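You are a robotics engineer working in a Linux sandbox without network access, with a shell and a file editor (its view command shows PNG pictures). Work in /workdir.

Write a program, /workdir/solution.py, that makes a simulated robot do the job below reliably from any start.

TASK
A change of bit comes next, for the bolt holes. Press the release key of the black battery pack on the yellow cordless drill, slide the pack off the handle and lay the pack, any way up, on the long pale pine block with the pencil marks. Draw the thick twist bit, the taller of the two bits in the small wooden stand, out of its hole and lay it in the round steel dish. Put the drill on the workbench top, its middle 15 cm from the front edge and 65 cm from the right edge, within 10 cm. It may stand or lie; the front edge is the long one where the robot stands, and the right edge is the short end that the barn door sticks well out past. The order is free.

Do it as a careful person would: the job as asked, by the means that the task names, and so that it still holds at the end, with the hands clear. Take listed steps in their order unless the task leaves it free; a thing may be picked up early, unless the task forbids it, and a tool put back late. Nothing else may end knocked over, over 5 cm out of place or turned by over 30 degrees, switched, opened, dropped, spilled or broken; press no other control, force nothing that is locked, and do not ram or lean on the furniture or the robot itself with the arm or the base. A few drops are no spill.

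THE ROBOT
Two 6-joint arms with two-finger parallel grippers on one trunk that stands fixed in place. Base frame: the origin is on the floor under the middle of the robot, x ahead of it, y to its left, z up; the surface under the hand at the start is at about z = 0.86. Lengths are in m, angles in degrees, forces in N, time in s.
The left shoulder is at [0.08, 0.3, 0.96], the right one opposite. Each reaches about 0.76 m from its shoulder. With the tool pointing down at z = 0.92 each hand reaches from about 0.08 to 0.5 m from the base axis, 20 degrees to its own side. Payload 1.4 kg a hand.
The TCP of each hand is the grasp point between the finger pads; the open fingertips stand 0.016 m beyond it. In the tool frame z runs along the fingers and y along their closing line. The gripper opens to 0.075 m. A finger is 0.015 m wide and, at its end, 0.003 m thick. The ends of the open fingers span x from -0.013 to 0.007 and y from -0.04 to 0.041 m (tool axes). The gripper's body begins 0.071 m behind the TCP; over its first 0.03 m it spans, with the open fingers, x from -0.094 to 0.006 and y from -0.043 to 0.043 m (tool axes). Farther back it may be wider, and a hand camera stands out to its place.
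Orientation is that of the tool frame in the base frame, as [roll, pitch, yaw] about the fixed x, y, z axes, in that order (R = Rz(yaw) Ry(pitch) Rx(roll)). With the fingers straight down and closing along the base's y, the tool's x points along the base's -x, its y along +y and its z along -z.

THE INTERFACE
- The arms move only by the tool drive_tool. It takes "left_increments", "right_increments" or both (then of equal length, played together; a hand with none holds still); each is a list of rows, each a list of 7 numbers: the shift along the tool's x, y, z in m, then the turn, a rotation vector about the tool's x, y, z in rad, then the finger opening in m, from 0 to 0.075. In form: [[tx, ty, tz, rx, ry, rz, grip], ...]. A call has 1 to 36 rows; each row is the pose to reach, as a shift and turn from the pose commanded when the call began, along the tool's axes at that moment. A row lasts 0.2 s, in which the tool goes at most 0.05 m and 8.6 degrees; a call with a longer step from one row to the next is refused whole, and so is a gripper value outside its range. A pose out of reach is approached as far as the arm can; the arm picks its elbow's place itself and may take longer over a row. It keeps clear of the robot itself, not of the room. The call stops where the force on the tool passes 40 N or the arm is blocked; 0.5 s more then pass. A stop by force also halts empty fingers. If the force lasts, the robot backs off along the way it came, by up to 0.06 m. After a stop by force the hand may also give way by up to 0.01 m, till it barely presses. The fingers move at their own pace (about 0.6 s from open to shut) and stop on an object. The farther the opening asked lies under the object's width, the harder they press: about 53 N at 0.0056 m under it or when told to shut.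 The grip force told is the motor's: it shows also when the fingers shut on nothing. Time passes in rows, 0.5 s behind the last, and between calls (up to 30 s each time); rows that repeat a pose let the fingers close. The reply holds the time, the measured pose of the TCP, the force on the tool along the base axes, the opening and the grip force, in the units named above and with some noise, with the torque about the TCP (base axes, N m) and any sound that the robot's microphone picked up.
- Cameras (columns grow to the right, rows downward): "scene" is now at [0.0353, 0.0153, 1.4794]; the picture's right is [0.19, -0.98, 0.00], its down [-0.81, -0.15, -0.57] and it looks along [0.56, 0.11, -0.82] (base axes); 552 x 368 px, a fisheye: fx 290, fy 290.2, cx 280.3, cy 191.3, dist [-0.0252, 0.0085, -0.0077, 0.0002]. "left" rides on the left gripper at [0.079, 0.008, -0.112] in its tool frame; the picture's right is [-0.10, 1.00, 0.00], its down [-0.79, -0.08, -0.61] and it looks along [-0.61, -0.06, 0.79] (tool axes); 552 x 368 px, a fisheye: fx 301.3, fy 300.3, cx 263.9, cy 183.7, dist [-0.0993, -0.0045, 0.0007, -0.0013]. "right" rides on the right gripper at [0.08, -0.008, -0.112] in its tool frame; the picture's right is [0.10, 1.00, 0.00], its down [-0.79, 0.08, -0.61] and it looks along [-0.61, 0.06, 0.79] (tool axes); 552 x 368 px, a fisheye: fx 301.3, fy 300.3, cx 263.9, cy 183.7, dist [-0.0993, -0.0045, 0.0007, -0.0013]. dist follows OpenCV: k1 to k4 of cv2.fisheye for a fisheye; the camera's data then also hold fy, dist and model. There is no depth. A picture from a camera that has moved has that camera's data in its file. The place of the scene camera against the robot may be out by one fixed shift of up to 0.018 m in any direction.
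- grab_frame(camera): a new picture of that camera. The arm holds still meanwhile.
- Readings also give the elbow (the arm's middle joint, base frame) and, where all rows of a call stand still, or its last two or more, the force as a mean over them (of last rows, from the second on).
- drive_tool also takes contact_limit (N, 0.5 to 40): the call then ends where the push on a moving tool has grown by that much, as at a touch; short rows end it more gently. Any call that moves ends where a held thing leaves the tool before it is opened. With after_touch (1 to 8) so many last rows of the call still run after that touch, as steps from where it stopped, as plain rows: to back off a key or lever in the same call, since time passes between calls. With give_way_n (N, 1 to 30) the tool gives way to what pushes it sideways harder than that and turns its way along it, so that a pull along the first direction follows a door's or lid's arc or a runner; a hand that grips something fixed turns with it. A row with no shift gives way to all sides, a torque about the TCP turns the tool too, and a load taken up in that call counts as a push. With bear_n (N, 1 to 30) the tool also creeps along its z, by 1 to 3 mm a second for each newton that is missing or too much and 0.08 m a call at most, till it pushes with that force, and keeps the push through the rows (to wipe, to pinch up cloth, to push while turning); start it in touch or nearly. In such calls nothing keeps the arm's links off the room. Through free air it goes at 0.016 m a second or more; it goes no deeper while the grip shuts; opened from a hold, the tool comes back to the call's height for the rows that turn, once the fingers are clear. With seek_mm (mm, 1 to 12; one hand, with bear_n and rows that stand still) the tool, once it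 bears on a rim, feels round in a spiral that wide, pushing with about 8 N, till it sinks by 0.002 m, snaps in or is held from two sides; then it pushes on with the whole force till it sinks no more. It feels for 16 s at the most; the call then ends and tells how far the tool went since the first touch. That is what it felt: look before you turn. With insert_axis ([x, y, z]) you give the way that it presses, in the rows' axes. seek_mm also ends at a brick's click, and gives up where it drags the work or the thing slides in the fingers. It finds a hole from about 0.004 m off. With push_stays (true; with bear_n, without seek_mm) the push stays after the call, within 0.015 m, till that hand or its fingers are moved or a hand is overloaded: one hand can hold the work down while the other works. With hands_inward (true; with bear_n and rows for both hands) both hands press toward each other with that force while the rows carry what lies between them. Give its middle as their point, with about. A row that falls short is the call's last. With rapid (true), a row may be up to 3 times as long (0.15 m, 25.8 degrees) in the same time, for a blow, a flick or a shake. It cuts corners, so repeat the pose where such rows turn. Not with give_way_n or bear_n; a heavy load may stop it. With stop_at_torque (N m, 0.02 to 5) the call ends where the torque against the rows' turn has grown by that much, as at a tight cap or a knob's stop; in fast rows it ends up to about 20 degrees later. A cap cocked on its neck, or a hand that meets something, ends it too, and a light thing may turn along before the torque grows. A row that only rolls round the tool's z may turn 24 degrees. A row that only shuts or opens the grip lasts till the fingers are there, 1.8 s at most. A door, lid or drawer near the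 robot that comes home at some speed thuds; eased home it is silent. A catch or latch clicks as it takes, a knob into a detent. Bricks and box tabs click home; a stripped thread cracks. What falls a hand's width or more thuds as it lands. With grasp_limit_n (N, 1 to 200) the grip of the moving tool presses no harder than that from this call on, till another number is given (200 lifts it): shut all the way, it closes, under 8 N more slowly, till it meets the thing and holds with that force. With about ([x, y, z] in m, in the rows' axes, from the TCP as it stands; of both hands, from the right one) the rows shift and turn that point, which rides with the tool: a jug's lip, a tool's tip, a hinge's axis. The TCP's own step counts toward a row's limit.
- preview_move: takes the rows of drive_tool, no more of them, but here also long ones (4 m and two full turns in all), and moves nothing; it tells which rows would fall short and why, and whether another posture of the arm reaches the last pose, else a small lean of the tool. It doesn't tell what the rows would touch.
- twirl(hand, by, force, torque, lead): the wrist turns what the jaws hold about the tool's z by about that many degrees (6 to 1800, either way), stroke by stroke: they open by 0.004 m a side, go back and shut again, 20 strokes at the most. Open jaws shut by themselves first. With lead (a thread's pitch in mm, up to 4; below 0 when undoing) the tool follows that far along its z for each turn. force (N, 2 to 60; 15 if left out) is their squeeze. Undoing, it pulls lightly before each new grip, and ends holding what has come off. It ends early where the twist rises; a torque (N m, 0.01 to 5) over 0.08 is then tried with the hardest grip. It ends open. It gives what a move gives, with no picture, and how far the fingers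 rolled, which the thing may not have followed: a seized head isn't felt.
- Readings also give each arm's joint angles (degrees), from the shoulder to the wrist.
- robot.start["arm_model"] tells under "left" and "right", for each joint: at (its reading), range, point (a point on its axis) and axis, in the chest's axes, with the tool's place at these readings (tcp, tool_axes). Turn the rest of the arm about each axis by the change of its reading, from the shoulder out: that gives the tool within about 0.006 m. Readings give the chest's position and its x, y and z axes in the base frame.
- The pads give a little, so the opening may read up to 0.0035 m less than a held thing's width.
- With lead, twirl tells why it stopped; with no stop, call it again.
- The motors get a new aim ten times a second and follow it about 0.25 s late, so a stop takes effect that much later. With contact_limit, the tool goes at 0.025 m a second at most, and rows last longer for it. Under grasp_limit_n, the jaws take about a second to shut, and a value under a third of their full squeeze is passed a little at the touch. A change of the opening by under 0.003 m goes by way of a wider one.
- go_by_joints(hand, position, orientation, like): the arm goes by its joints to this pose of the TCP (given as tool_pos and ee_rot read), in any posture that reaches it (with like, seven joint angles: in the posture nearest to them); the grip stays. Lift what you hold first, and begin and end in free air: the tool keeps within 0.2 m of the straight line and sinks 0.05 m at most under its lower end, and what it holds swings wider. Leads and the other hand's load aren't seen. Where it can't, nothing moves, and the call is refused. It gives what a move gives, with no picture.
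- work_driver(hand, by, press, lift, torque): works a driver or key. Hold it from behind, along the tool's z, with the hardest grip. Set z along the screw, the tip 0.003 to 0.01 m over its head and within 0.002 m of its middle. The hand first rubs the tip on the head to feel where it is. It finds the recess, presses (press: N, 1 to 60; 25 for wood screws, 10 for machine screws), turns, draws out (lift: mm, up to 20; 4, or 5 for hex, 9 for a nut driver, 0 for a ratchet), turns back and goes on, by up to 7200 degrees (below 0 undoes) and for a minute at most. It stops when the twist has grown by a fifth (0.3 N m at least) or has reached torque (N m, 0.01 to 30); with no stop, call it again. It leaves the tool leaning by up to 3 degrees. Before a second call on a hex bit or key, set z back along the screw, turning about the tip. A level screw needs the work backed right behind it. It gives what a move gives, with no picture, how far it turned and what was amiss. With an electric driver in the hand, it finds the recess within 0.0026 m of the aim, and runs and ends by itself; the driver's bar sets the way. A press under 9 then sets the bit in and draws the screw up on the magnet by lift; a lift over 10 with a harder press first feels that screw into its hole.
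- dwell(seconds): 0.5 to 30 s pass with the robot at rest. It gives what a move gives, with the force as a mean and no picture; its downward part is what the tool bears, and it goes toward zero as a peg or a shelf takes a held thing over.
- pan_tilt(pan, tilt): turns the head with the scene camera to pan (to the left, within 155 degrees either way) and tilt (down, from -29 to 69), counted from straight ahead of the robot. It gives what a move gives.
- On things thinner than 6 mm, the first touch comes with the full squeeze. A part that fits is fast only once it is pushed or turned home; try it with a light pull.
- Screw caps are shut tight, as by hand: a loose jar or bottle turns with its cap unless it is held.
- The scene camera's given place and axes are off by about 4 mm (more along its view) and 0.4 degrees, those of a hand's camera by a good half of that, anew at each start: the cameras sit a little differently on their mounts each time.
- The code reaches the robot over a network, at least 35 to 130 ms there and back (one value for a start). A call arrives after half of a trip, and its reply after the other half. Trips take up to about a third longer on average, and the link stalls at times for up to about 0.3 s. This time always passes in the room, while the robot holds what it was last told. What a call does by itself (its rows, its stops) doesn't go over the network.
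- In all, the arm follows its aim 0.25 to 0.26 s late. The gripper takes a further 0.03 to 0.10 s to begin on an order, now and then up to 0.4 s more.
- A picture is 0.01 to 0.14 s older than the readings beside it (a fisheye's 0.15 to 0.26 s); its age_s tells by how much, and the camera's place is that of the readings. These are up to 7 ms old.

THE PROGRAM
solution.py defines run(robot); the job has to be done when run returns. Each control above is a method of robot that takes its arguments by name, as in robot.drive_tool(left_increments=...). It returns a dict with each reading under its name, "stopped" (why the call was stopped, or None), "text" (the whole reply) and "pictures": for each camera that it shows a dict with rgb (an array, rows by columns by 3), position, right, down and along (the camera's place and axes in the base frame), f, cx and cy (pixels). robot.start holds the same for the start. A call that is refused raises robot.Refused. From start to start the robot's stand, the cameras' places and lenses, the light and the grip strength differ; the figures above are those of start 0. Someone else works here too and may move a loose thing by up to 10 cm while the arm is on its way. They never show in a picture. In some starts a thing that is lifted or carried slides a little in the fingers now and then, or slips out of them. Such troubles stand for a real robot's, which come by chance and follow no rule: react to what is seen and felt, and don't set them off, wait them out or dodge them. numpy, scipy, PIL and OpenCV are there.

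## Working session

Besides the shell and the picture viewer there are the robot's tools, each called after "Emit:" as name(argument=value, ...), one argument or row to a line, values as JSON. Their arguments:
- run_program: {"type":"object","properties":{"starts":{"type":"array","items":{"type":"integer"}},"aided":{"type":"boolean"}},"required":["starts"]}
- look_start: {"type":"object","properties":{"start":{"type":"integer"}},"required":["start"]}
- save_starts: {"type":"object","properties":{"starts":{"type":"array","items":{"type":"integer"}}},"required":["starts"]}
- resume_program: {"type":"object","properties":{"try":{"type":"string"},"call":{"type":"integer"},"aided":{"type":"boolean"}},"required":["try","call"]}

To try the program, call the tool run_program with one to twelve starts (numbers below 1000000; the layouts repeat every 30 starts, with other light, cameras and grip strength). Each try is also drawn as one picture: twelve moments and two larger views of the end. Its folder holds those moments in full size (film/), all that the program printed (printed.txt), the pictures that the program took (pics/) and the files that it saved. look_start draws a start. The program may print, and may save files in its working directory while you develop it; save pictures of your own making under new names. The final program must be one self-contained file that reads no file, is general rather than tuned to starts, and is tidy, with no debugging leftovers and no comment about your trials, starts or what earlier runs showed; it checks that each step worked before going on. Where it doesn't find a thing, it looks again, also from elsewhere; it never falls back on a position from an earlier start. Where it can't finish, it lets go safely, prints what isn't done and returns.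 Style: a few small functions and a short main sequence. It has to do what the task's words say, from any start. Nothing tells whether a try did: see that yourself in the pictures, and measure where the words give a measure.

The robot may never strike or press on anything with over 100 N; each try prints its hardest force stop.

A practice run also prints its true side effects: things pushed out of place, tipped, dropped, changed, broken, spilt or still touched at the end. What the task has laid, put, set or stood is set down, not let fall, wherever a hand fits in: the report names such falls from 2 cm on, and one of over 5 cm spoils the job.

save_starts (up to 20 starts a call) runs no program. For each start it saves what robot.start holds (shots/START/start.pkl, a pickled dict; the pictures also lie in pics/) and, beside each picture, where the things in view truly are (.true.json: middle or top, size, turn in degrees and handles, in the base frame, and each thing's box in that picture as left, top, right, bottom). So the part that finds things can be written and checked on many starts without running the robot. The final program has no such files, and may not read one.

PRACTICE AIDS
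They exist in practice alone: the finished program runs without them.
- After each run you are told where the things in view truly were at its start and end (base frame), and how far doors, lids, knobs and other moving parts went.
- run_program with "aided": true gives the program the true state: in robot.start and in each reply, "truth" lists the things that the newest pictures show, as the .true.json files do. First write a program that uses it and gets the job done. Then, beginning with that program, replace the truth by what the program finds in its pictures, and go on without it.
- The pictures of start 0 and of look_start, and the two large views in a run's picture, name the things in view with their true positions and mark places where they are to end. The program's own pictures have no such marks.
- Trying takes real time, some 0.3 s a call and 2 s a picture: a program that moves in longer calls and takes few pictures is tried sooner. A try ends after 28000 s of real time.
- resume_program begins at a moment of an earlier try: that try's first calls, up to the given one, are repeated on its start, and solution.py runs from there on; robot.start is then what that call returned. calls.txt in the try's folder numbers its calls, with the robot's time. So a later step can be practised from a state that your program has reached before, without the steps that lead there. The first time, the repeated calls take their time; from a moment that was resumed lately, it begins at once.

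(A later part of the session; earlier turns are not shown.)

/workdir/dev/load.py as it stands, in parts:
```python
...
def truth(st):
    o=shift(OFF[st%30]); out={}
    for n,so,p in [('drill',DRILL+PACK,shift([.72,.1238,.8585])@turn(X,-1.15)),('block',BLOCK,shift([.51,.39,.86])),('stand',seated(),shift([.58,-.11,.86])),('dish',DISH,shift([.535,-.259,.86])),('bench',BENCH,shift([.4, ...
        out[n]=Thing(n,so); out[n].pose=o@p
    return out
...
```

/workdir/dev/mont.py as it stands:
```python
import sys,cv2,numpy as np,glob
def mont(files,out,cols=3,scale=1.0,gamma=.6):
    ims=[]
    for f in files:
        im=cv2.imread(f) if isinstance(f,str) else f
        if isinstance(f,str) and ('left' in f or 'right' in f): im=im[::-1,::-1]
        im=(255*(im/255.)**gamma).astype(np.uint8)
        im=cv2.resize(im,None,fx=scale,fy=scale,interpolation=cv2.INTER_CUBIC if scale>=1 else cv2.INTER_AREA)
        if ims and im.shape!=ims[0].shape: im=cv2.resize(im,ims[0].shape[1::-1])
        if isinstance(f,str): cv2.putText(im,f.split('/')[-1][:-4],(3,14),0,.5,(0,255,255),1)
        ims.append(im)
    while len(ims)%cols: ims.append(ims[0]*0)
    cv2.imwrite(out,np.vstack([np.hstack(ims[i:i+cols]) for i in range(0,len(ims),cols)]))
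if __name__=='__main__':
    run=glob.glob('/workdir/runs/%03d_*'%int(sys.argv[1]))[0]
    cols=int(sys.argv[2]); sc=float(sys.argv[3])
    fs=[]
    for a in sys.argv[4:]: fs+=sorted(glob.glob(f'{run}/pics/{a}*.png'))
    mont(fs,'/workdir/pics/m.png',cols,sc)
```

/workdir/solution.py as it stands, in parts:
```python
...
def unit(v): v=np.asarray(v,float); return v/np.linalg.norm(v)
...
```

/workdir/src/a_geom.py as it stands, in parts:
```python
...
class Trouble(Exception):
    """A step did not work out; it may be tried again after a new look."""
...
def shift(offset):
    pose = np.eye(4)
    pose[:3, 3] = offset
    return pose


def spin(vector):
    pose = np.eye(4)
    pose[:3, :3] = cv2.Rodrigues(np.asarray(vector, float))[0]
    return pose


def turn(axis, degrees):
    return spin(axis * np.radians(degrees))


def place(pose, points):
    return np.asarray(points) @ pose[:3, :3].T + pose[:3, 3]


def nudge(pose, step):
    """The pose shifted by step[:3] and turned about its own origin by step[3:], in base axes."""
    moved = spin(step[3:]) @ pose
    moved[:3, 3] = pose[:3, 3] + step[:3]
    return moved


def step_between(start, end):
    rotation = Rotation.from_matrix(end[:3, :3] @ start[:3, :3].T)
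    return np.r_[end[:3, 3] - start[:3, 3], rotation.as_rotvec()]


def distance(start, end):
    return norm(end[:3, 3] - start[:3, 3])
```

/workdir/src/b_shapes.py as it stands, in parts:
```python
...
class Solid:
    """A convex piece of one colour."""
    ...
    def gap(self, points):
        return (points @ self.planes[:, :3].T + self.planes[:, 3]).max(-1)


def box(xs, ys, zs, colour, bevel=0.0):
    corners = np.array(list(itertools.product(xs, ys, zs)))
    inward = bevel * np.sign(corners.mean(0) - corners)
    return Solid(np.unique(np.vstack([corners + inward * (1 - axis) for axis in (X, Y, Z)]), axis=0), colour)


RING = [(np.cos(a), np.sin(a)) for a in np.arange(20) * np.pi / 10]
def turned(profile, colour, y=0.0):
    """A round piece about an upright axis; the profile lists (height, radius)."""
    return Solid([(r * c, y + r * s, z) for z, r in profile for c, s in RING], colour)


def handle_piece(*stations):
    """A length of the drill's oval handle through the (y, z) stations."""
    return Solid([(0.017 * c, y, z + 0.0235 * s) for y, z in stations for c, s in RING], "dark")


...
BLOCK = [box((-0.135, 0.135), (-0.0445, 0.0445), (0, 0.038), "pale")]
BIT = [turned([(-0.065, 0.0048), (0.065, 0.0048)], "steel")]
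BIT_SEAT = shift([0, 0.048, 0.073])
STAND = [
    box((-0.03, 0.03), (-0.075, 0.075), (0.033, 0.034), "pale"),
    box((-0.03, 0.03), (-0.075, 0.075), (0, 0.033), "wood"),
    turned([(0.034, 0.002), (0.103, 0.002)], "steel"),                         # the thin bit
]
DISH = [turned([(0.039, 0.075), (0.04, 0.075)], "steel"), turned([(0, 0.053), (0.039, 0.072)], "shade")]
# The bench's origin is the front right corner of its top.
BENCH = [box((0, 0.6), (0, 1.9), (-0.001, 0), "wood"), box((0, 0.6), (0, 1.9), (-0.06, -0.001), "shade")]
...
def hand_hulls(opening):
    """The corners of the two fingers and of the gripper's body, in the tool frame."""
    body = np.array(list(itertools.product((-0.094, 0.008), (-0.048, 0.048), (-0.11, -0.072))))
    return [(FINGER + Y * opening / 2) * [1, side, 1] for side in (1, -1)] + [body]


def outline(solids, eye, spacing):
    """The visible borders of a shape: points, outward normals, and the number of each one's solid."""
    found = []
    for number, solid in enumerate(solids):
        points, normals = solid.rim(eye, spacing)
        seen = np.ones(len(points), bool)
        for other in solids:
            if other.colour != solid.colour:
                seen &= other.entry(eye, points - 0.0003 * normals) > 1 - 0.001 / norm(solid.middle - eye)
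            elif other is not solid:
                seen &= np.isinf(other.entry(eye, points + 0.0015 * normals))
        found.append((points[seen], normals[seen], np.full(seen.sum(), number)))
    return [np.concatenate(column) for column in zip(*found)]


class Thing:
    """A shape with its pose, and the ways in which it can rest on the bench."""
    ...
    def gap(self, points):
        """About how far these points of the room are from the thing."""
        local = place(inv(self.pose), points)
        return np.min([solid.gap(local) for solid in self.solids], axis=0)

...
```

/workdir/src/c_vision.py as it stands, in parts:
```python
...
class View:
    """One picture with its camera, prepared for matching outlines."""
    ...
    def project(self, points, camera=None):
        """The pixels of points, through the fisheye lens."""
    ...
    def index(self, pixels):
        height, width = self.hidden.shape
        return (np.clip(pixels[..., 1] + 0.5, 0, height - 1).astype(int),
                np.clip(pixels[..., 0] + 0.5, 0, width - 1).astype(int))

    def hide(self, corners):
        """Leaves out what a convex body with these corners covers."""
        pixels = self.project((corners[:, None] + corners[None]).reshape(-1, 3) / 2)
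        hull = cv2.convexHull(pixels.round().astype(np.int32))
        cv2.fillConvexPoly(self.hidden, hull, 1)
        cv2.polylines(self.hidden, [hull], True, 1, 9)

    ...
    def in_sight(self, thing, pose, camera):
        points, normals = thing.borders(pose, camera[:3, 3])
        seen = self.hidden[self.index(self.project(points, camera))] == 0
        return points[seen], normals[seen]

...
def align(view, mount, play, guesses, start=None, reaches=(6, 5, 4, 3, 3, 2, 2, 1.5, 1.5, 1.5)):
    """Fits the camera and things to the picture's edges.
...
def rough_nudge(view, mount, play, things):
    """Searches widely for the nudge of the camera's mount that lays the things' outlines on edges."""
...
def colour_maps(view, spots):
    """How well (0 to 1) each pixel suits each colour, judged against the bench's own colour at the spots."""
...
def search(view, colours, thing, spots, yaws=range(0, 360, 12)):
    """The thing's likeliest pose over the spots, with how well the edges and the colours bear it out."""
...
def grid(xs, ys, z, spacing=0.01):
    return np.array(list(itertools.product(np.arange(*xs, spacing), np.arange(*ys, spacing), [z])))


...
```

```bash
cd /workdir/src; python3 - <<'EOF'
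import re
f='b_shapes.py'; s=open(f).read()
a=s.index('def handle_piece'); b=s.index('BLOCK = ')
s=s[:a]+'''def oval_bar(stations):
    """A bar along y; each station is (y, z, half width, half height)."""
    return Solid([(a * c, y, z + b * s) for y, z, a, b in stations for c, s in RING], "dark")


# The drill and its pack share one frame: y runs from the head to the pack and z toward the chuck,
# which is also the way that the pack slides off.
HEAD_Y = -0.072
DRILL_MIDDLE = np.array([0, 0, 0.058])
HANDLE = np.array([(-0.038, 0.046, 0.016, 0.023), (-0.01, 0.045, 0.018, 0.024),
                   (0.055, 0.031, 0.019, 0.025), (0.087, 0.03, 0.018, 0.024)])
DRILL = [
    turned([(0.017, 0.03), (0.092, 0.031)], "yellow", HEAD_Y),                 # motor
    turned([(0, 0.023), (0.008, 0.029), (0.017, 0.03)], "dark", HEAD_Y),       # end cap
    turned([(0.092, 0.029), (0.12, 0.026)], "steel", HEAD_Y),                  # gearbox
    turned([(0.12, 0.026), (0.144, 0.025)], "dark", HEAD_Y),                   # collar
    turned([(0.15, 0.021), (0.187, 0.021), (0.204, 0.013)], "dark", HEAD_Y),   # chuck
    turned([(0.204, 0.005), (0.245, 0.005)], "steel", HEAD_Y),                 # bit in the chuck
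    turned([(0.244, 0.0175), (0.259, 0.0175)], "steel", HEAD_Y),
    box((-0.014, 0.014), (-0.047, -0.027), (0.068, 0.096), "yellow", 0.003),   # lamp
    box((-0.007, 0.007), (-0.027, -0.002), (0.06, 0.084), "dark"),             # trigger
    *(oval_bar(HANDLE[k:k + 2]) for k in range(len(HANDLE) - 1)),
    box((-0.035, 0.035), (0.085, 0.106), (0.003, 0.097), "dark", 0.003),       # foot
]
PACK = [
    box((-0.037, 0.037), (0.105, 0.149), (0.009, 0.122), "dark", 0.002),
    box((-0.013, 0.013), (0.097, 0.106), (0.103, 0.12), "dark"),               # release key
]
'''+s[b:]
s=s.replace('''DISH = [''','''SEATED_BIT = [turned([(0.034, 0.0048), (0.138, 0.0048)], "steel", BIT_SEAT[1, 3])]
DISH = [''')
s=s.replace('''def outline(''','''FINGER_BALLS = np.array([(0.003, 0.002, 0.012, 0.004), (-0.008, 0.002, 0.012, 0.004), (0.002, 0.004, -0.003, 0.005),
                         (-0.014, 0.004, -0.003, 0.005), (0.002, 0.005, -0.018, 0.006), (-0.027, 0.005, -0.018, 0.006),
                         (0, 0.009, -0.035, 0.009), (-0.038, 0.009, -0.035, 0.009), (-0.004, 0.013, -0.055, 0.013),
                         (-0.03, 0.012, -0.055, 0.012), (-0.053, 0.011, -0.055, 0.011)])
BODY_BALLS = np.array([(x, y, -0.084, 0.013) for x in (-0.007, -0.03, -0.057, -0.081) for y in (-0.032, 0, 0.032)]
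                      + [(-0.044, 0, -0.118, 0.035), (-0.044, 0, -0.16, 0.04)]
                      + [(0.083, 0, -0.118, 0.024), (0.05, 0, -0.125, 0.012), (0.02, 0, -0.125, 0.012)])


def hand_balls(opening):
    """Balls (x, y, z, radius) in the tool frame that fill the fingers, the gripper's body and its camera."""
    finger = FINGER_BALLS + [0, opening / 2, 0, 0]
    return np.vstack([finger, finger * [1, -1, 1, 1], BODY_BALLS])


def outline(''')
open(f,'w').write(s)
EOF
cat > d_arm.py <<'EOF'
# ---------------------------------------------------------------- one arm

DOWN = turn(Y, 180)                                  # the fingers straight down, the camera toward the robot
WIDE = 0.075
STIFFNESS = np.array([80, 80, 80, 30, 10, 10])       # of the joints, N m per radian


def lean_of(vector, heading):
    return np.arctan2(vector @ heading, vector[2])


class Linkage:
    """The geometry of one arm."""

    def __init__(self, model, chest):
        points = np.array(model["point"]) + chest
        tool = shift(np.array(model["tcp"]) + chest)
        tool[:3, :3] = np.array(model["tool_axes"]).T
        wrist = points[6] + tool[:3, 2] * ((points[5] - points[6]) @ tool[:3, 2])
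        self.foot = np.r_[points[0, :2], points[1, 2]]
        self.lengths = norm(np.diff([self.foot, points[1], points[3], points[4], wrist], axis=0), axis=1)
        self.wrist = place(inv(tool), wrist)
        self.limits = np.radians(model["range"])[[0, 1, 3, 4, 5, 6]]
        self.limits[1:4] += (self.joints(tool)[1:4] - np.radians(model["at"])[[1, 3, 4]])[:, None]
        self.limits[4] -= np.pi / 2
        self.limits[2, 0] = np.radians(8)

    def joints(self, pose):
        offset, upper, fore, last = self.lengths
        wrist, along = place(pose, self.wrist), pose[:3, 2]
        heading = unit((wrist - self.foot) * [1, 1, 0])
        side = np.array([-heading[1], heading[0], 0])
        link = unit(along - side * (along @ side))
        span = wrist - last * link - self.foot - offset * heading
        stretch = (span @ span - upper ** 2 - fore ** 2) / (2 * upper * fore)
        elbow = np.arccos(np.clip(stretch, -1, 1)) - max(0, stretch - 1)
        shoulder = lean_of(span, heading) - np.arctan2(fore * np.sin(elbow), upper + fore * np.cos(elbow))
        pitch = (lean_of(link, heading) - shoulder - elbow + np.pi) % (2 * np.pi) - np.pi
        across = np.cross(link, side)
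        return np.array([np.arctan2(heading[1], heading[0]), shoulder, elbow, pitch,
                         np.arcsin(np.clip(along @ side, -1, 1)), np.arctan2(across @ pose[:3, 1], -across @ pose[:3, 0])])

    def frames(self, joints):
        """The tool's pose, and a point and the axis of each joint."""
        frame, points, axes = shift(self.foot), [], []
        reaches = self.lengths[:, None] * [X, Z, Z, Z]
        for angle, axis, reach in zip(joints, (Z, Y, Y, Y, -X, Z), (*reaches, 0 * Z, -self.wrist)):
            points.append(frame[:3, 3])
            axes.append(frame[:3, :3] @ axis)
            frame = frame @ spin(axis * angle) @ shift(reach)
        return frame, np.array(points), np.array(axes)

    def levers(self, joints):
        """Each joint's torque for a unit force at the tool, along x, y and z."""
        pose, points, axes = self.frames(joints)
        return np.cross(axes, pose[:3, 3] - points)

    def margin(self, joints):
        """Degrees to the nearest end of a joint's range."""
        return np.degrees(np.minimum(joints - self.limits[:, 0], self.limits[:, 1] - joints).min())


class Arm:
    """Moves one hand to true poses, pushing or bearing with a given force."""

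    def __init__(self, robot, side):
        self.robot, self.side, self.reply = robot, side, robot.start
        self.linkage = Linkage(robot.start["arm_model"][side], np.array(robot.start["chest position"]))
        self.command = self.goal = self.read_pose()
        self.error = np.zeros(6)          # the nudge from the pose as read to the true one
        self.trim = np.zeros(6)           # joint angles added to the aim, against friction and sag
        self.force = np.zeros(3)
        self.grip = WIDE
        self.held, self.hold = None, None    # the thing in the hand, and its pose in the tool frame

    def read_pose(self):
        pose = shift(self.reply[self.side + "_tool_pos"])
        pose[:3, :3] = Rotation.from_euler("xyz", self.reply[self.side + "_ee_rot"], degrees=True).as_matrix()
        return pose

    @property
    def pose(self):
        return nudge(self.read_pose(), self.error)

    @property
    def opening(self):
        return self.reply[self.side + "_opening"]

    def joints(self, pose):
        return self.linkage.joints(nudge(pose, -self.error))

    def aim(self, pose, force):
        """The joint angles to ask for, so that the hand comes to the pose while it exerts the force."""
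        joints = self.joints(pose)
        return joints + self.linkage.levers(joints) @ force / STIFFNESS if any(force) else joints

    def margin(self, pose, force=np.zeros(3)):
        return min(self.linkage.margin(self.joints(pose)), self.linkage.margin(self.aim(pose, force)))

    def give(self, direction):
        """How far the hand yields along the direction, in m per N."""
        return ((self.linkage.levers(self.joints(self.goal)) @ direction) ** 2 / STIFFNESS).sum()

    def balls(self, pose, opening):
        """Balls that fill the hand and the forearm."""
        hand = hand_balls(opening)
        elbow, wrist = self.linkage.frames(self.joints(pose))[1][2:4]
        return np.vstack([np.c_[place(pose, hand[:, :3]), hand[:, 3]], np.c_[np.linspace(elbow, wrist, 5), [0.045] * 5]])

    def drive(self, commands, pace):
        """Sends the commanded poses, with steps of pace m or less between them."""
        path = [self.command]
        for command in commands:
            start, step = path[-1], step_between(path[-1], command)
            count = int(max(norm(step[:3]) / pace, norm(step[3:]) / min(0.14, 4 * pace))) + 1
            path += [nudge(start, step * k / count) for k in range(1, count + 1)]
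        path.append(path[-1])
        for first in range(1, len(path), 36):
            part, back = path[first:first + 36], inv(self.command)
            rows = [[*map(float, step_between(np.eye(4), back @ pose)), float(self.grip)] for pose in part]
            self.reply = self.robot.drive_tool(**{self.side + "_increments": rows})
            self.command = part[-1]
            if self.reply["stopped"] or "out of reach" in self.reply["text"]:
                why = self.reply["stopped"] or "a pose was out of reach"
                self.rest()
                self.command, self.goal = self.read_pose(), self.pose
                self.trim, self.force = np.zeros(6), np.zeros(3)
                raise Trouble(f"the {self.side} hand stopped: {why}")

    def follow(self, poses, force=None, pace=0.04):
        """Goes through the poses, while the force changes evenly to the new one."""
        forces = np.linspace(self.force, self.force if force is None else force, len(poses) + 1)[1:]
        low, high = self.linkage.limits.T
        aims = [np.clip(self.aim(pose, push) + self.trim, low + 0.02, high - 0.02) for pose, push in zip(poses, forces)]
        self.goal, self.force = poses[-1], forces[-1]
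        self.drive([self.linkage.frames(joints)[0] for joints in aims], pace)

    def line(self, pose, force=None, pace=0.015):
        self.follow(straight(self.goal, pose, 0.9 * pace), force, pace)

    def settle(self, tolerance=0.002):
        """Takes out what friction and sag have left between the hand and its goal."""
        for _ in range(3):
            miss = step_between(self.pose, self.goal)
            if norm(miss[:3]) < tolerance and norm(miss[3:]) < 15 * tolerance:
                return
            self.trim = np.clip(self.trim + 0.8 * (self.joints(self.goal) - self.joints(self.pose)), -0.1, 0.1)
            self.line(self.goal)

    def strain(self, direction, lead):
        """Aims lead m farther along the direction; what the hand cannot follow becomes force."""
        self.line(self.goal, self.force + direction * lead / self.give(direction), pace=0.006)
        gone = (self.pose - self.goal)[:3, 3] @ direction
        self.force = self.force - direction * gone / self.give(direction)
        self.goal = shift(direction * gone) @ self.goal

    def relax(self):
        """Takes the tension out of the arm, so that it does not spring when the fingers open."""
        self.trim = np.zeros(6)
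        for _ in range(3):
            before = self.pose
            self.follow([before], np.zeros(3), pace=0.012)
            if distance(before, self.pose) < 0.002:
                return

    def set_grip(self, opening):
        self.grip = opening
        self.drive([self.command], 0.01)

    def rest(self):
        self.reply = self.robot.dwell(seconds=0.5)


def straight(start, end, spacing):
    step = step_between(start, end)
    count = int(max(norm(step[:3]), 0.25 * norm(step[3:])) / spacing) + 1
    return [nudge(start, step * k / count) for k in range(1, count + 1)]


EOF
cat > e_shop.py <<'EOF'
# ---------------------------------------------------------------- the workplace

HAND_PLAY = np.array([0.01, 0.01, 0.01, 0.045, 0.045, 0.045])


class Shop:
    """Both arms and what is known about the things on the bench."""

    def __init__(self, robot):
        self.robot = robot
        self.left, self.right = self.arms = Arm(robot, "left"), Arm(robot, "right")
        self.bench = Thing("bench", BENCH)
        self.drill = Thing("drill", DRILL + PACK, [turn(X, -1), turn(Y, 90), turn(Y, -90), turn(X, -90)])
        self.pack = Thing("pack", PACK, [turn(X, a) for a in (0, 90, 180, 270)] + [turn(Y, 90), turn(Y, -90)])
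        self.block = Thing("pine block", BLOCK)
        self.stand = Thing("bit stand", STAND + SEATED_BIT)
        self.bit = Thing("bit", BIT, [turn(X, 90)])
        self.dish = Thing("dish", DISH)

    def standing(self):
        """The things whose place is known and that no hand carries."""
        things = (self.drill, self.pack, self.block, self.stand, self.bit, self.dish)
        return [thing for thing in things if thing.pose is not None and all(arm.held is not thing for arm in self.arms)]

    def other(self, arm):
        return self.right if arm is self.left else self.left

    def gaps(self, balls, crowd=None):
        """How far each ball is from the bench, the things, and the balls of the crowd."""
        centres = balls[..., :3]
        gaps = [thing.gap(centres) for thing in self.standing()] + [centres[..., 2] - BENCH_Z]
        if crowd is not None:
            gaps.append((norm(centres[..., None, :] - crowd[:, :3], axis=-1) - crowd[:, 3]).min(-1) - 0.01)
        return np.min(gaps, axis=0) - balls[..., 3]

    def travel(self, arm, pose, pace=0.04):
        """Takes the hand to the pose by the joints, round whatever is in the way."""
        start, end = arm.joints(arm.goal), arm.joints(pose)
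        crowd = self.other(arm).balls(self.other(arm).goal, WIDE)
        load = np.zeros((0, 3)) if arm.held is None else arm.held.corners(arm.hold)

        def route(via):
            legs = [np.linspace(a, b, int(np.abs((b - a) * [1, 1, 1, 0.5, 0.5, 0.5]).max() / 0.05) + 2)[1:]
                    for a, b in ((start, via), (via, end))]
            return [nudge(arm.linkage.frames(joints)[0], arm.error) for joints in np.vstack(legs)]

        def risk(via):
            poses = route(via)
            balls = np.array([np.vstack([arm.balls(p, arm.opening), np.c_[place(p, load), 0 * load[:, 0]]]) for p in poses])
            gaps = np.minimum(self.gaps(balls, crowd), balls[..., 2] - balls[..., 3] - BENCH_Z - 0.025).min(1)
            return len(poses) + (np.maximum(0.04 - gaps, 0) ** 2).sum() * 2e4

        best = (start + end) / 2
        least = risk(best)
        low, high = arm.linkage.limits.T
        for spread in np.linspace(0.5, 0.1, 80):
            if least < len(route(best)) + 3:
                break
            via = np.clip(best + spread * rng.normal(size=6), low + 0.1, high - 0.1)
            if (value := risk(via)) < least:
                best, least = via, value
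        arm.follow(route(best), pace=pace)

    def park(self, arm):
        """Takes the hand out of the scene camera's way."""
        side = np.sign(arm.linkage.foot[1])
        pose = shift([0.2, 0.5 * side, BENCH_Z + 0.2]) @ turn(Z, 50 * side) @ turn(Y, -30) @ DOWN
        if distance(arm.goal, pose) > 0.03:
            arm.trim = np.zeros(6)
            self.travel(arm, pose)

    def scene_view(self):
        self.robot.dwell(seconds=0.5)
        view = View(self.robot.grab_frame(camera="scene")["pictures"]["scene"])
        return view

    def survey(self):
        self.robot.pan_tilt(pan=0, tilt=48)
        view = self.scene_view()
        spots = grid((0.25, 0.9), (-0.6, 0.6), BENCH_Z)
        colours = colour_maps(view, spots)
        self.bench.pose = search(view, colours, self.bench, grid((0.45, 0.85), (0, 0.7), BENCH_Z - 0.06, 0.015), range(-20, 21, 2))[2]
        for thing in (self.drill, self.block, self.stand, self.dish):
            support, tint, thing.pose = search(view, colours, thing, spots)
            note("survey", thing, view, view.camera, support, tint)

    def hand_view(self, arm):
        arm.rest()
        view = View(self.robot.grab_frame(camera=arm.side)["pictures"][arm.side])
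        view.camera = arm.pose @ inv(arm.read_pose()) @ view.camera
        for corners in hand_hulls(arm.opening):
            view.hide(place(arm.pose, corners))
        return view

    def sight(self, arm, thing, play=HAND_PLAY):
        """Learns from the hand's camera where the hand is against the thing."""
        view = self.hand_view(arm)
        if arm.held is not None:
            view.hide(arm.held.corners(arm.pose @ arm.hold))
        things = [thing] + [other for other in self.standing() if other is not thing]
        start = rough_nudge(view, arm.pose, play, things)
        step, camera, poses = align(view, arm.pose, play, [(each, each.pose, ON_BENCH) for each in things], start)
        support = view.support(thing, poses[0], camera)
        thing.pose = poses[0]
        note("sight", thing, view, camera, support, step)
        if support < 0.25:
            raise Trouble(f"the {thing.name} is not where it was")
        error = step_between(arm.read_pose(), nudge(arm.pose, step))
        arm.goal, arm.error = nudge(nudge(arm.goal, -arm.error), error), error

    def merit(self, arm, poses, opening, force=np.zeros(3), crowd=None):
        """How good a run of poses is for the arm, in mm of room; -inf if it is out of reach."""
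        margin = np.inf
        for pose in poses:
            margin = min(margin, arm.margin(pose, force))
            if margin < 3:
                return -np.inf
        gaps = self.gaps(np.array([arm.balls(pose, opening) for pose in poses]), crowd).min(0)
        return 0.3 * min(margin, 20) - 1000 * norm(np.maximum(0.012 - gaps, 0), 3)


EOF
cat > f_task.py <<'EOF'
# ---------------------------------------------------------------- the steps

HANDLE_OPENING = 0.066


def handle_grasps():
    """Tool poses in the drill's frame, across the handle, with the camera toward the head."""
    return [shift([0, y, np.interp(y, HANDLE[:, 0], HANDLE[:, 1])]) @ turn(Y, lean) @ turn(X, swing) @ DOWN @ turn(Z, -90)
            for lean in range(-180, 180, 5) for swing, y in ((0, 0.015), (10, 0.018), (10, 0.028), (20, 0.023), (20, 0.033))]


def key_grasps():
    """Tool poses in the pack's frame that pinch its free end, with one finger on the release key."""
    return [shift([0, 0.125, 0.111]) @ turn(Y, lean) @ DOWN @ turn(Z, flip) @ shift([0.002, 0, -0.008])
            for lean in range(-70, 71, 5) for flip in (0, 180)]


def backed(pose, by):
    return pose @ shift(-by * Z)


def close_in(shop, arm, thing, grasp, opening, retreat):
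    """Takes the open hand to the grasp (in the thing's frame) from the way of retreat, looking twice on the way."""
    arm.grip = opening
    shop.travel(arm, thing.pose @ shift(retreat) @ grasp)
    shop.sight(arm, thing)
    arm.line(thing.pose @ shift(0.45 * retreat) @ grasp)
    arm.settle(0.003)
    shop.sight(arm, thing, 0.4 * HAND_PLAY)
    arm.line(thing.pose @ shift(0.4 * retreat) @ grasp)
    arm.line(thing.pose @ grasp, pace=0.008)
    arm.settle(0.003)


def grip_handle(shop, arm, force, crowd=None):
    drill = shop.drill
    merits = [(shop.merit(arm, [backed(drill.pose @ grasp, by) for by in (0, 0.03, 0.11)], HANDLE_OPENING, force, crowd), grasp) for grasp in handle_grasps()]
    merit, grasp = max(merits, key=lambda item: item[0])
    print("handle", merit, grasp.round(2)[:3].tolist())
    close_in(shop, arm, drill, grasp, HANDLE_OPENING, -0.11 * grasp[:3, 2])
    shop.sight(arm, drill, 0.4 * HAND_PLAY)
    print('at grasp', (1000*step_between(drill.pose @ grasp, arm.pose)).round())
    arm.set_grip(0)
    shop.hand_view(arm)


def run(robot):
    shop = Shop(robot)
    for arm in shop.arms:
        arm.line(shift(0.07 * Z) @ arm.goal, pace=0.03)
        shop.park(arm)
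    shop.survey()
    arm, drill = shop.left, shop.drill
    target = place(shop.bench.pose, [0.15, 0.65, 0])
    print('target', target)
    grip_handle(shop, arm, 12 * Z)
    start = arm.goal
    arm.held, arm.hold = drill, inv(arm.pose) @ drill.pose
    for _ in range(20):
        arm.strain(Z, 0.015)
        print('lift', (arm.goal - start)[2, 3], arm.force)
        if (arm.goal - start)[2, 3] > 0.02:
            break
    arm.settle(0.004)
    shop.hand_view(arm)
    shop.scene_view()
    arm.line(shift((target - place(drill.pose, DRILL_MIDDLE)) * [1, 1, 0]) @ arm.goal, pace=0.01)
    arm.settle(0.004)
    shop.hand_view(arm)
    for _ in range(20):
        arm.strain(-Z, 0.015)
        print('lower', (arm.goal - start)[2, 3], arm.force)
        if arm.force[2] < 0:
            break
    arm.relax()
    arm.set_grip(HANDLE_OPENING)
    shop.hand_view(arm)
    arm.line(backed(arm.goal, 0.1))
    shop.hand_view(arm)
EOF
cat > z_dev.py <<'EOF'


# ======== development only
import pickle as _pk, traceback as _tb
_LOG=[]; _N=[0]; _STATE={}
_SHORT={'cordless drill':'D','black battery pack':'P','3/8 inch twist bit':'B','steel parts dish':'dish','pine test block':'blk','bit stand':'st'}
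def note(kind,thing,view,camera,*vals):
    _N[0]+=1
    f=lambda v: (f'{v:.2f}' if np.ndim(v)==0 else str((np.array(v[:3])*1000).round().astype(int))+str(np.degrees(v[3:]).round(1)))
    pose=thing.pose
    for a in _STATE['shop'].arms:
        if a.held is thing: pose=a.pose@a.hold
    at='' if pose is None else f'{pose[:3,3].round(3)} {Rotation.from_matrix(pose[:3,:3]).as_rotvec(degrees=True).round()}'
    print(f'[{_N[0]}]',kind,thing.name,at,*map(f,vals))
    _LOG.append(dict(note=kind,n=_N[0],thing=thing.name,nsol=len(thing.solids),pose=pose,camera=camera,cam0=view.camera,hidden=view.hidden,vals=vals,arms={a.side:(a.pose,a.held and a.held.name,a.hold) for a in _STATE['shop'].arms},things={t.name:(t.pose,len(t.solids)) for t in _STATE['shop'].standing()}))
    im=np.ascontiguousarray((255*(view.picture['rgb'][...,::-1]/255.)**.6).astype(np.uint8))
    for t,p in [(thing,pose)]+[(t,t.pose) for t in _STATE['shop'].standing() if t is not thing]:
        if p is not None:
            for u in view.project(view.in_sight(t,p,camera)[0],camera): cv2.circle(im,(int(u[0]+.5),int(u[1]+.5)),0,(0,255,0) if t is thing else (255,255,0),-1)
    if view.camera[2,3]<1.35: im=np.ascontiguousarray(im[::-1,::-1])
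    cv2.putText(im,f'{_N[0]} {kind} {thing.name}',(3,14),0,.5,(0,255,255),1)
    cv2.imwrite(f'n{_N[0]:03d}.png',im)
class _Spy:
    def __init__(s,r): s._r=r; s.start=r.start; s.Refused=r.Refused; s._n=0; s._last={}
    def __getattr__(s,name):
        def call(**kw):
            rep=getattr(s._r,name)(**kw); s._n+=1
            _LOG.append(dict(call=name,n=s._n,kw=kw,rep=rep))
            o=''
            if name=='drive_tool':
                side='left' if 'left_increments' in kw else 'right'
                a=getattr(_STATE['shop'],side); a.reply=rep; e=step_between(a.goal,a.pose)
                o=f" #{s._n} t{rep['t']:.0f} {side[0]} {a.pose[:3,3].round(3)} e{(e[:3]*1000).round().astype(int)}{np.degrees(e[3:]).round().astype(int)} f{a.force.round().astype(int)} F{np.round(rep[side+'_ft_force']).astype(int)} o{rep[side+'_opening']*1000:.1f}"
            for t in rep.get('truth') or []:
                k=_SHORT.get(t['name']); v=np.r_[np.array(t.get('centre',[0,0,0]))*1000,t.get('yaw',0),t.get('tilt',0)]
                if k and (k not in s._last or np.abs(v-s._last[k]).max()>1.5): s._last[k]=v; o+=f' {k}{v.round().astype(int)}'
            extra=[l for l in rep['text'].split('\n') if not l.startswith(('t:','left_','right_','chest','head','left joints','right joints','taken'))]
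            if extra or rep['stopped']: o+=f" !{rep['stopped'] or ''} {extra}"
            if o: print(' '.join(o.split()).replace('[ ','['))
            return rep
        return call
_run=run; _init=Shop.__init__
def _new(self,robot): _STATE['shop']=self; _init(self,robot)
Shop.__init__=_new
def run(robot):
    import builtins,sys
    out=open('trace.txt','w'); tail=[]
    def p(*a,**k):
        builtins.print(*a,file=out,flush=True)
        if sys._getframe(1).f_code.co_name not in('call','note') and isinstance(a[0],str) and a[0][:1].isupper(): tail.append(' '.join(map(str,a)))
    globals()['print']=p
    try: _run(_Spy(robot))
    except Exception: tail.append(_tb.format_exc()[-600:]); builtins.print(_tb.format_exc(),file=out,flush=True)
    _pk.dump([robot.start]+_LOG,open('log.pkl','wb')); builtins.print('\n'.join(tail[-12:]))
EOF
cd ..; cat > dev/mk.sh <<'EOF'
#!/bin/bash
cd /workdir; cat src/[a-y]_*.py src/z_dev.py > solution.py; python3 -c "import ast;ast.parse(open('solution.py').read())"
EOF
cat > dev/nm.py <<'EOF'
import sys,glob,cv2
from mont import mont
run=glob.glob('/workdir/runs/%03d_start%s'%(int(sys.argv[1]),sys.argv[2]))[0]
fs=[]
for a in sys.argv[5:]:
    if a[0]=='p': fs+=sorted(glob.glob(f'{run}/pics/{int(a[1:]):03d}*.png'))
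    elif a[0]=='f': fs+=sorted(glob.glob(f'{run}/film/{int(a[1:]):02d}*.png'))
    elif a[0]=='l': fs+=sorted(glob.glob(f'{run}/pics/*.png'))[-int(a[1:]):]
    else: fs.append(cv2.imread(f'{run}/n{int(a):03d}.png'))
import numpy as np
fs=[f if isinstance(f,str) else (255*(f/255.)**(1/.6)).astype(np.uint8) for f in fs]
mont(fs,'/workdir/pics/m.png',int(sys.argv[3]),float(sys.argv[4]))
EOF
chmod +x dev/mk.sh; dev/mk.sh; cd dev; cat > t12.py <<'EOF'
from load import *
d=pickle.load(open('../shots/0/start.pkl','rb'))
class R: start=d
s=Shop(R)
for a in s.arms:
    q=a.joints(a.pose); print(np.degrees(q).round(1),step_between(a.linkage.frames(q)[0],a.pose).round(5))
    q=np.array([.3,.2,1.2,.3,.5,-1.]); print(a.linkage.joints(a.linkage.frames(q)[0]))
for st in (0,1,2,8):
    v=View(pickle.load(open(f'../runs/007_start{st}/log.pkl','rb'))[0]['pictures']['scene']); T=truth(st)
    spots = grid((0.25, 0.9), (-0.6, 0.6), BENCH_Z); col=colour_maps(v,spots)
    a,b,p=search(v,col,s.stand,spots); print(a,b,step_between(T['stand'].pose,p).round(3))
    a,b,p=search(v,col,s.bench,grid((0.45, 0.85), (0, 0.7), BENCH_Z - 0.06, 0.015), range(-20, 21, 2)); print(a,b,step_between(T['bench'].pose,p).round(3))
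EOF
python3 t12.py
```

```text
[ -0.2   7.7 104.7  67.6  -0.    0.3] [ 0. -0. -0. -0. -0.  0.]
[ 0.3  0.2  1.2  0.3  0.5 -1. ]
[-0.2 26.7 79.7 74.3 -0.4 -0.3] [ 0. -0. -0. -0.  0.  0.]
[ 0.3  0.2  1.2  0.3  0.5 -1. ]
0.5062498533680373 0.3751259 [-0.003 -0.006  0.     0.     0.     0.012]
0.6105495853268758 0.75875825 [-0.003 -0.012  0.     0.     0.     0.003]
0.3078459370269254 0.63793105 [-0.133  0.49   0.     0.     0.     1.568]
0.6173102118327268 0.74682605 [-0.01   0.001  0.     0.     0.    -0.008]
0.4801116775031023 0.47116765 [-3.00e-03 -9.00e-03  0.00e+00  0.00e+00  0.00e+00  3.14e+00]
0.6670011693191741 0.6906072 [-0.005 -0.007  0.     0.     0.    -0.001]
0.3474799503484179 0.62810665 [0.242 0.813 0.    0.    0.    3.076]
0.6681871927595101 0.73451024 [-0.005  0.015  0.     0.     0.    -0.001]
```

```bash
cd /workdir; ls; ls src dev runs; cat dev/mk.sh; wc -l src/*
```

```text
dev
pics
runs
shots
solution.py
src
start0
dev:
base0.py
cal7.pkl
cams4.pkl
e1.py
e2.py
e3.py
fit0.py
k1.py
kin1.py
load.py
mk.sh
mont.py
nm.py
t1.py
t10.py
t11.py
t12.py
t2.py
t3.py
t4.py
t5.py
t6.py
t7.py
t8.py
t9.py
vis0.py

runs:
002_start1
004_start5
005_start5
006_start5
007_start0
007_start1
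007_start2
007_start8

src:
a_geom.py
b_shapes.py
c_vision.py
d_arm.py
e_shop.py
f_task.py
z_dev.py
#!/bin/bash
cd /workdir; cat src/[a-y]_*.py src/z_dev.py > solution.py; python3 -c "import ast;ast.parse(open('solution.py').read())"
   65 src/a_geom.py
  158 src/b_shapes.py
  203 src/c_vision.py
  179 src/d_arm.py
  121 src/e_shop.py
   79 src/f_task.py
   54 src/z_dev.py
  859 total
```

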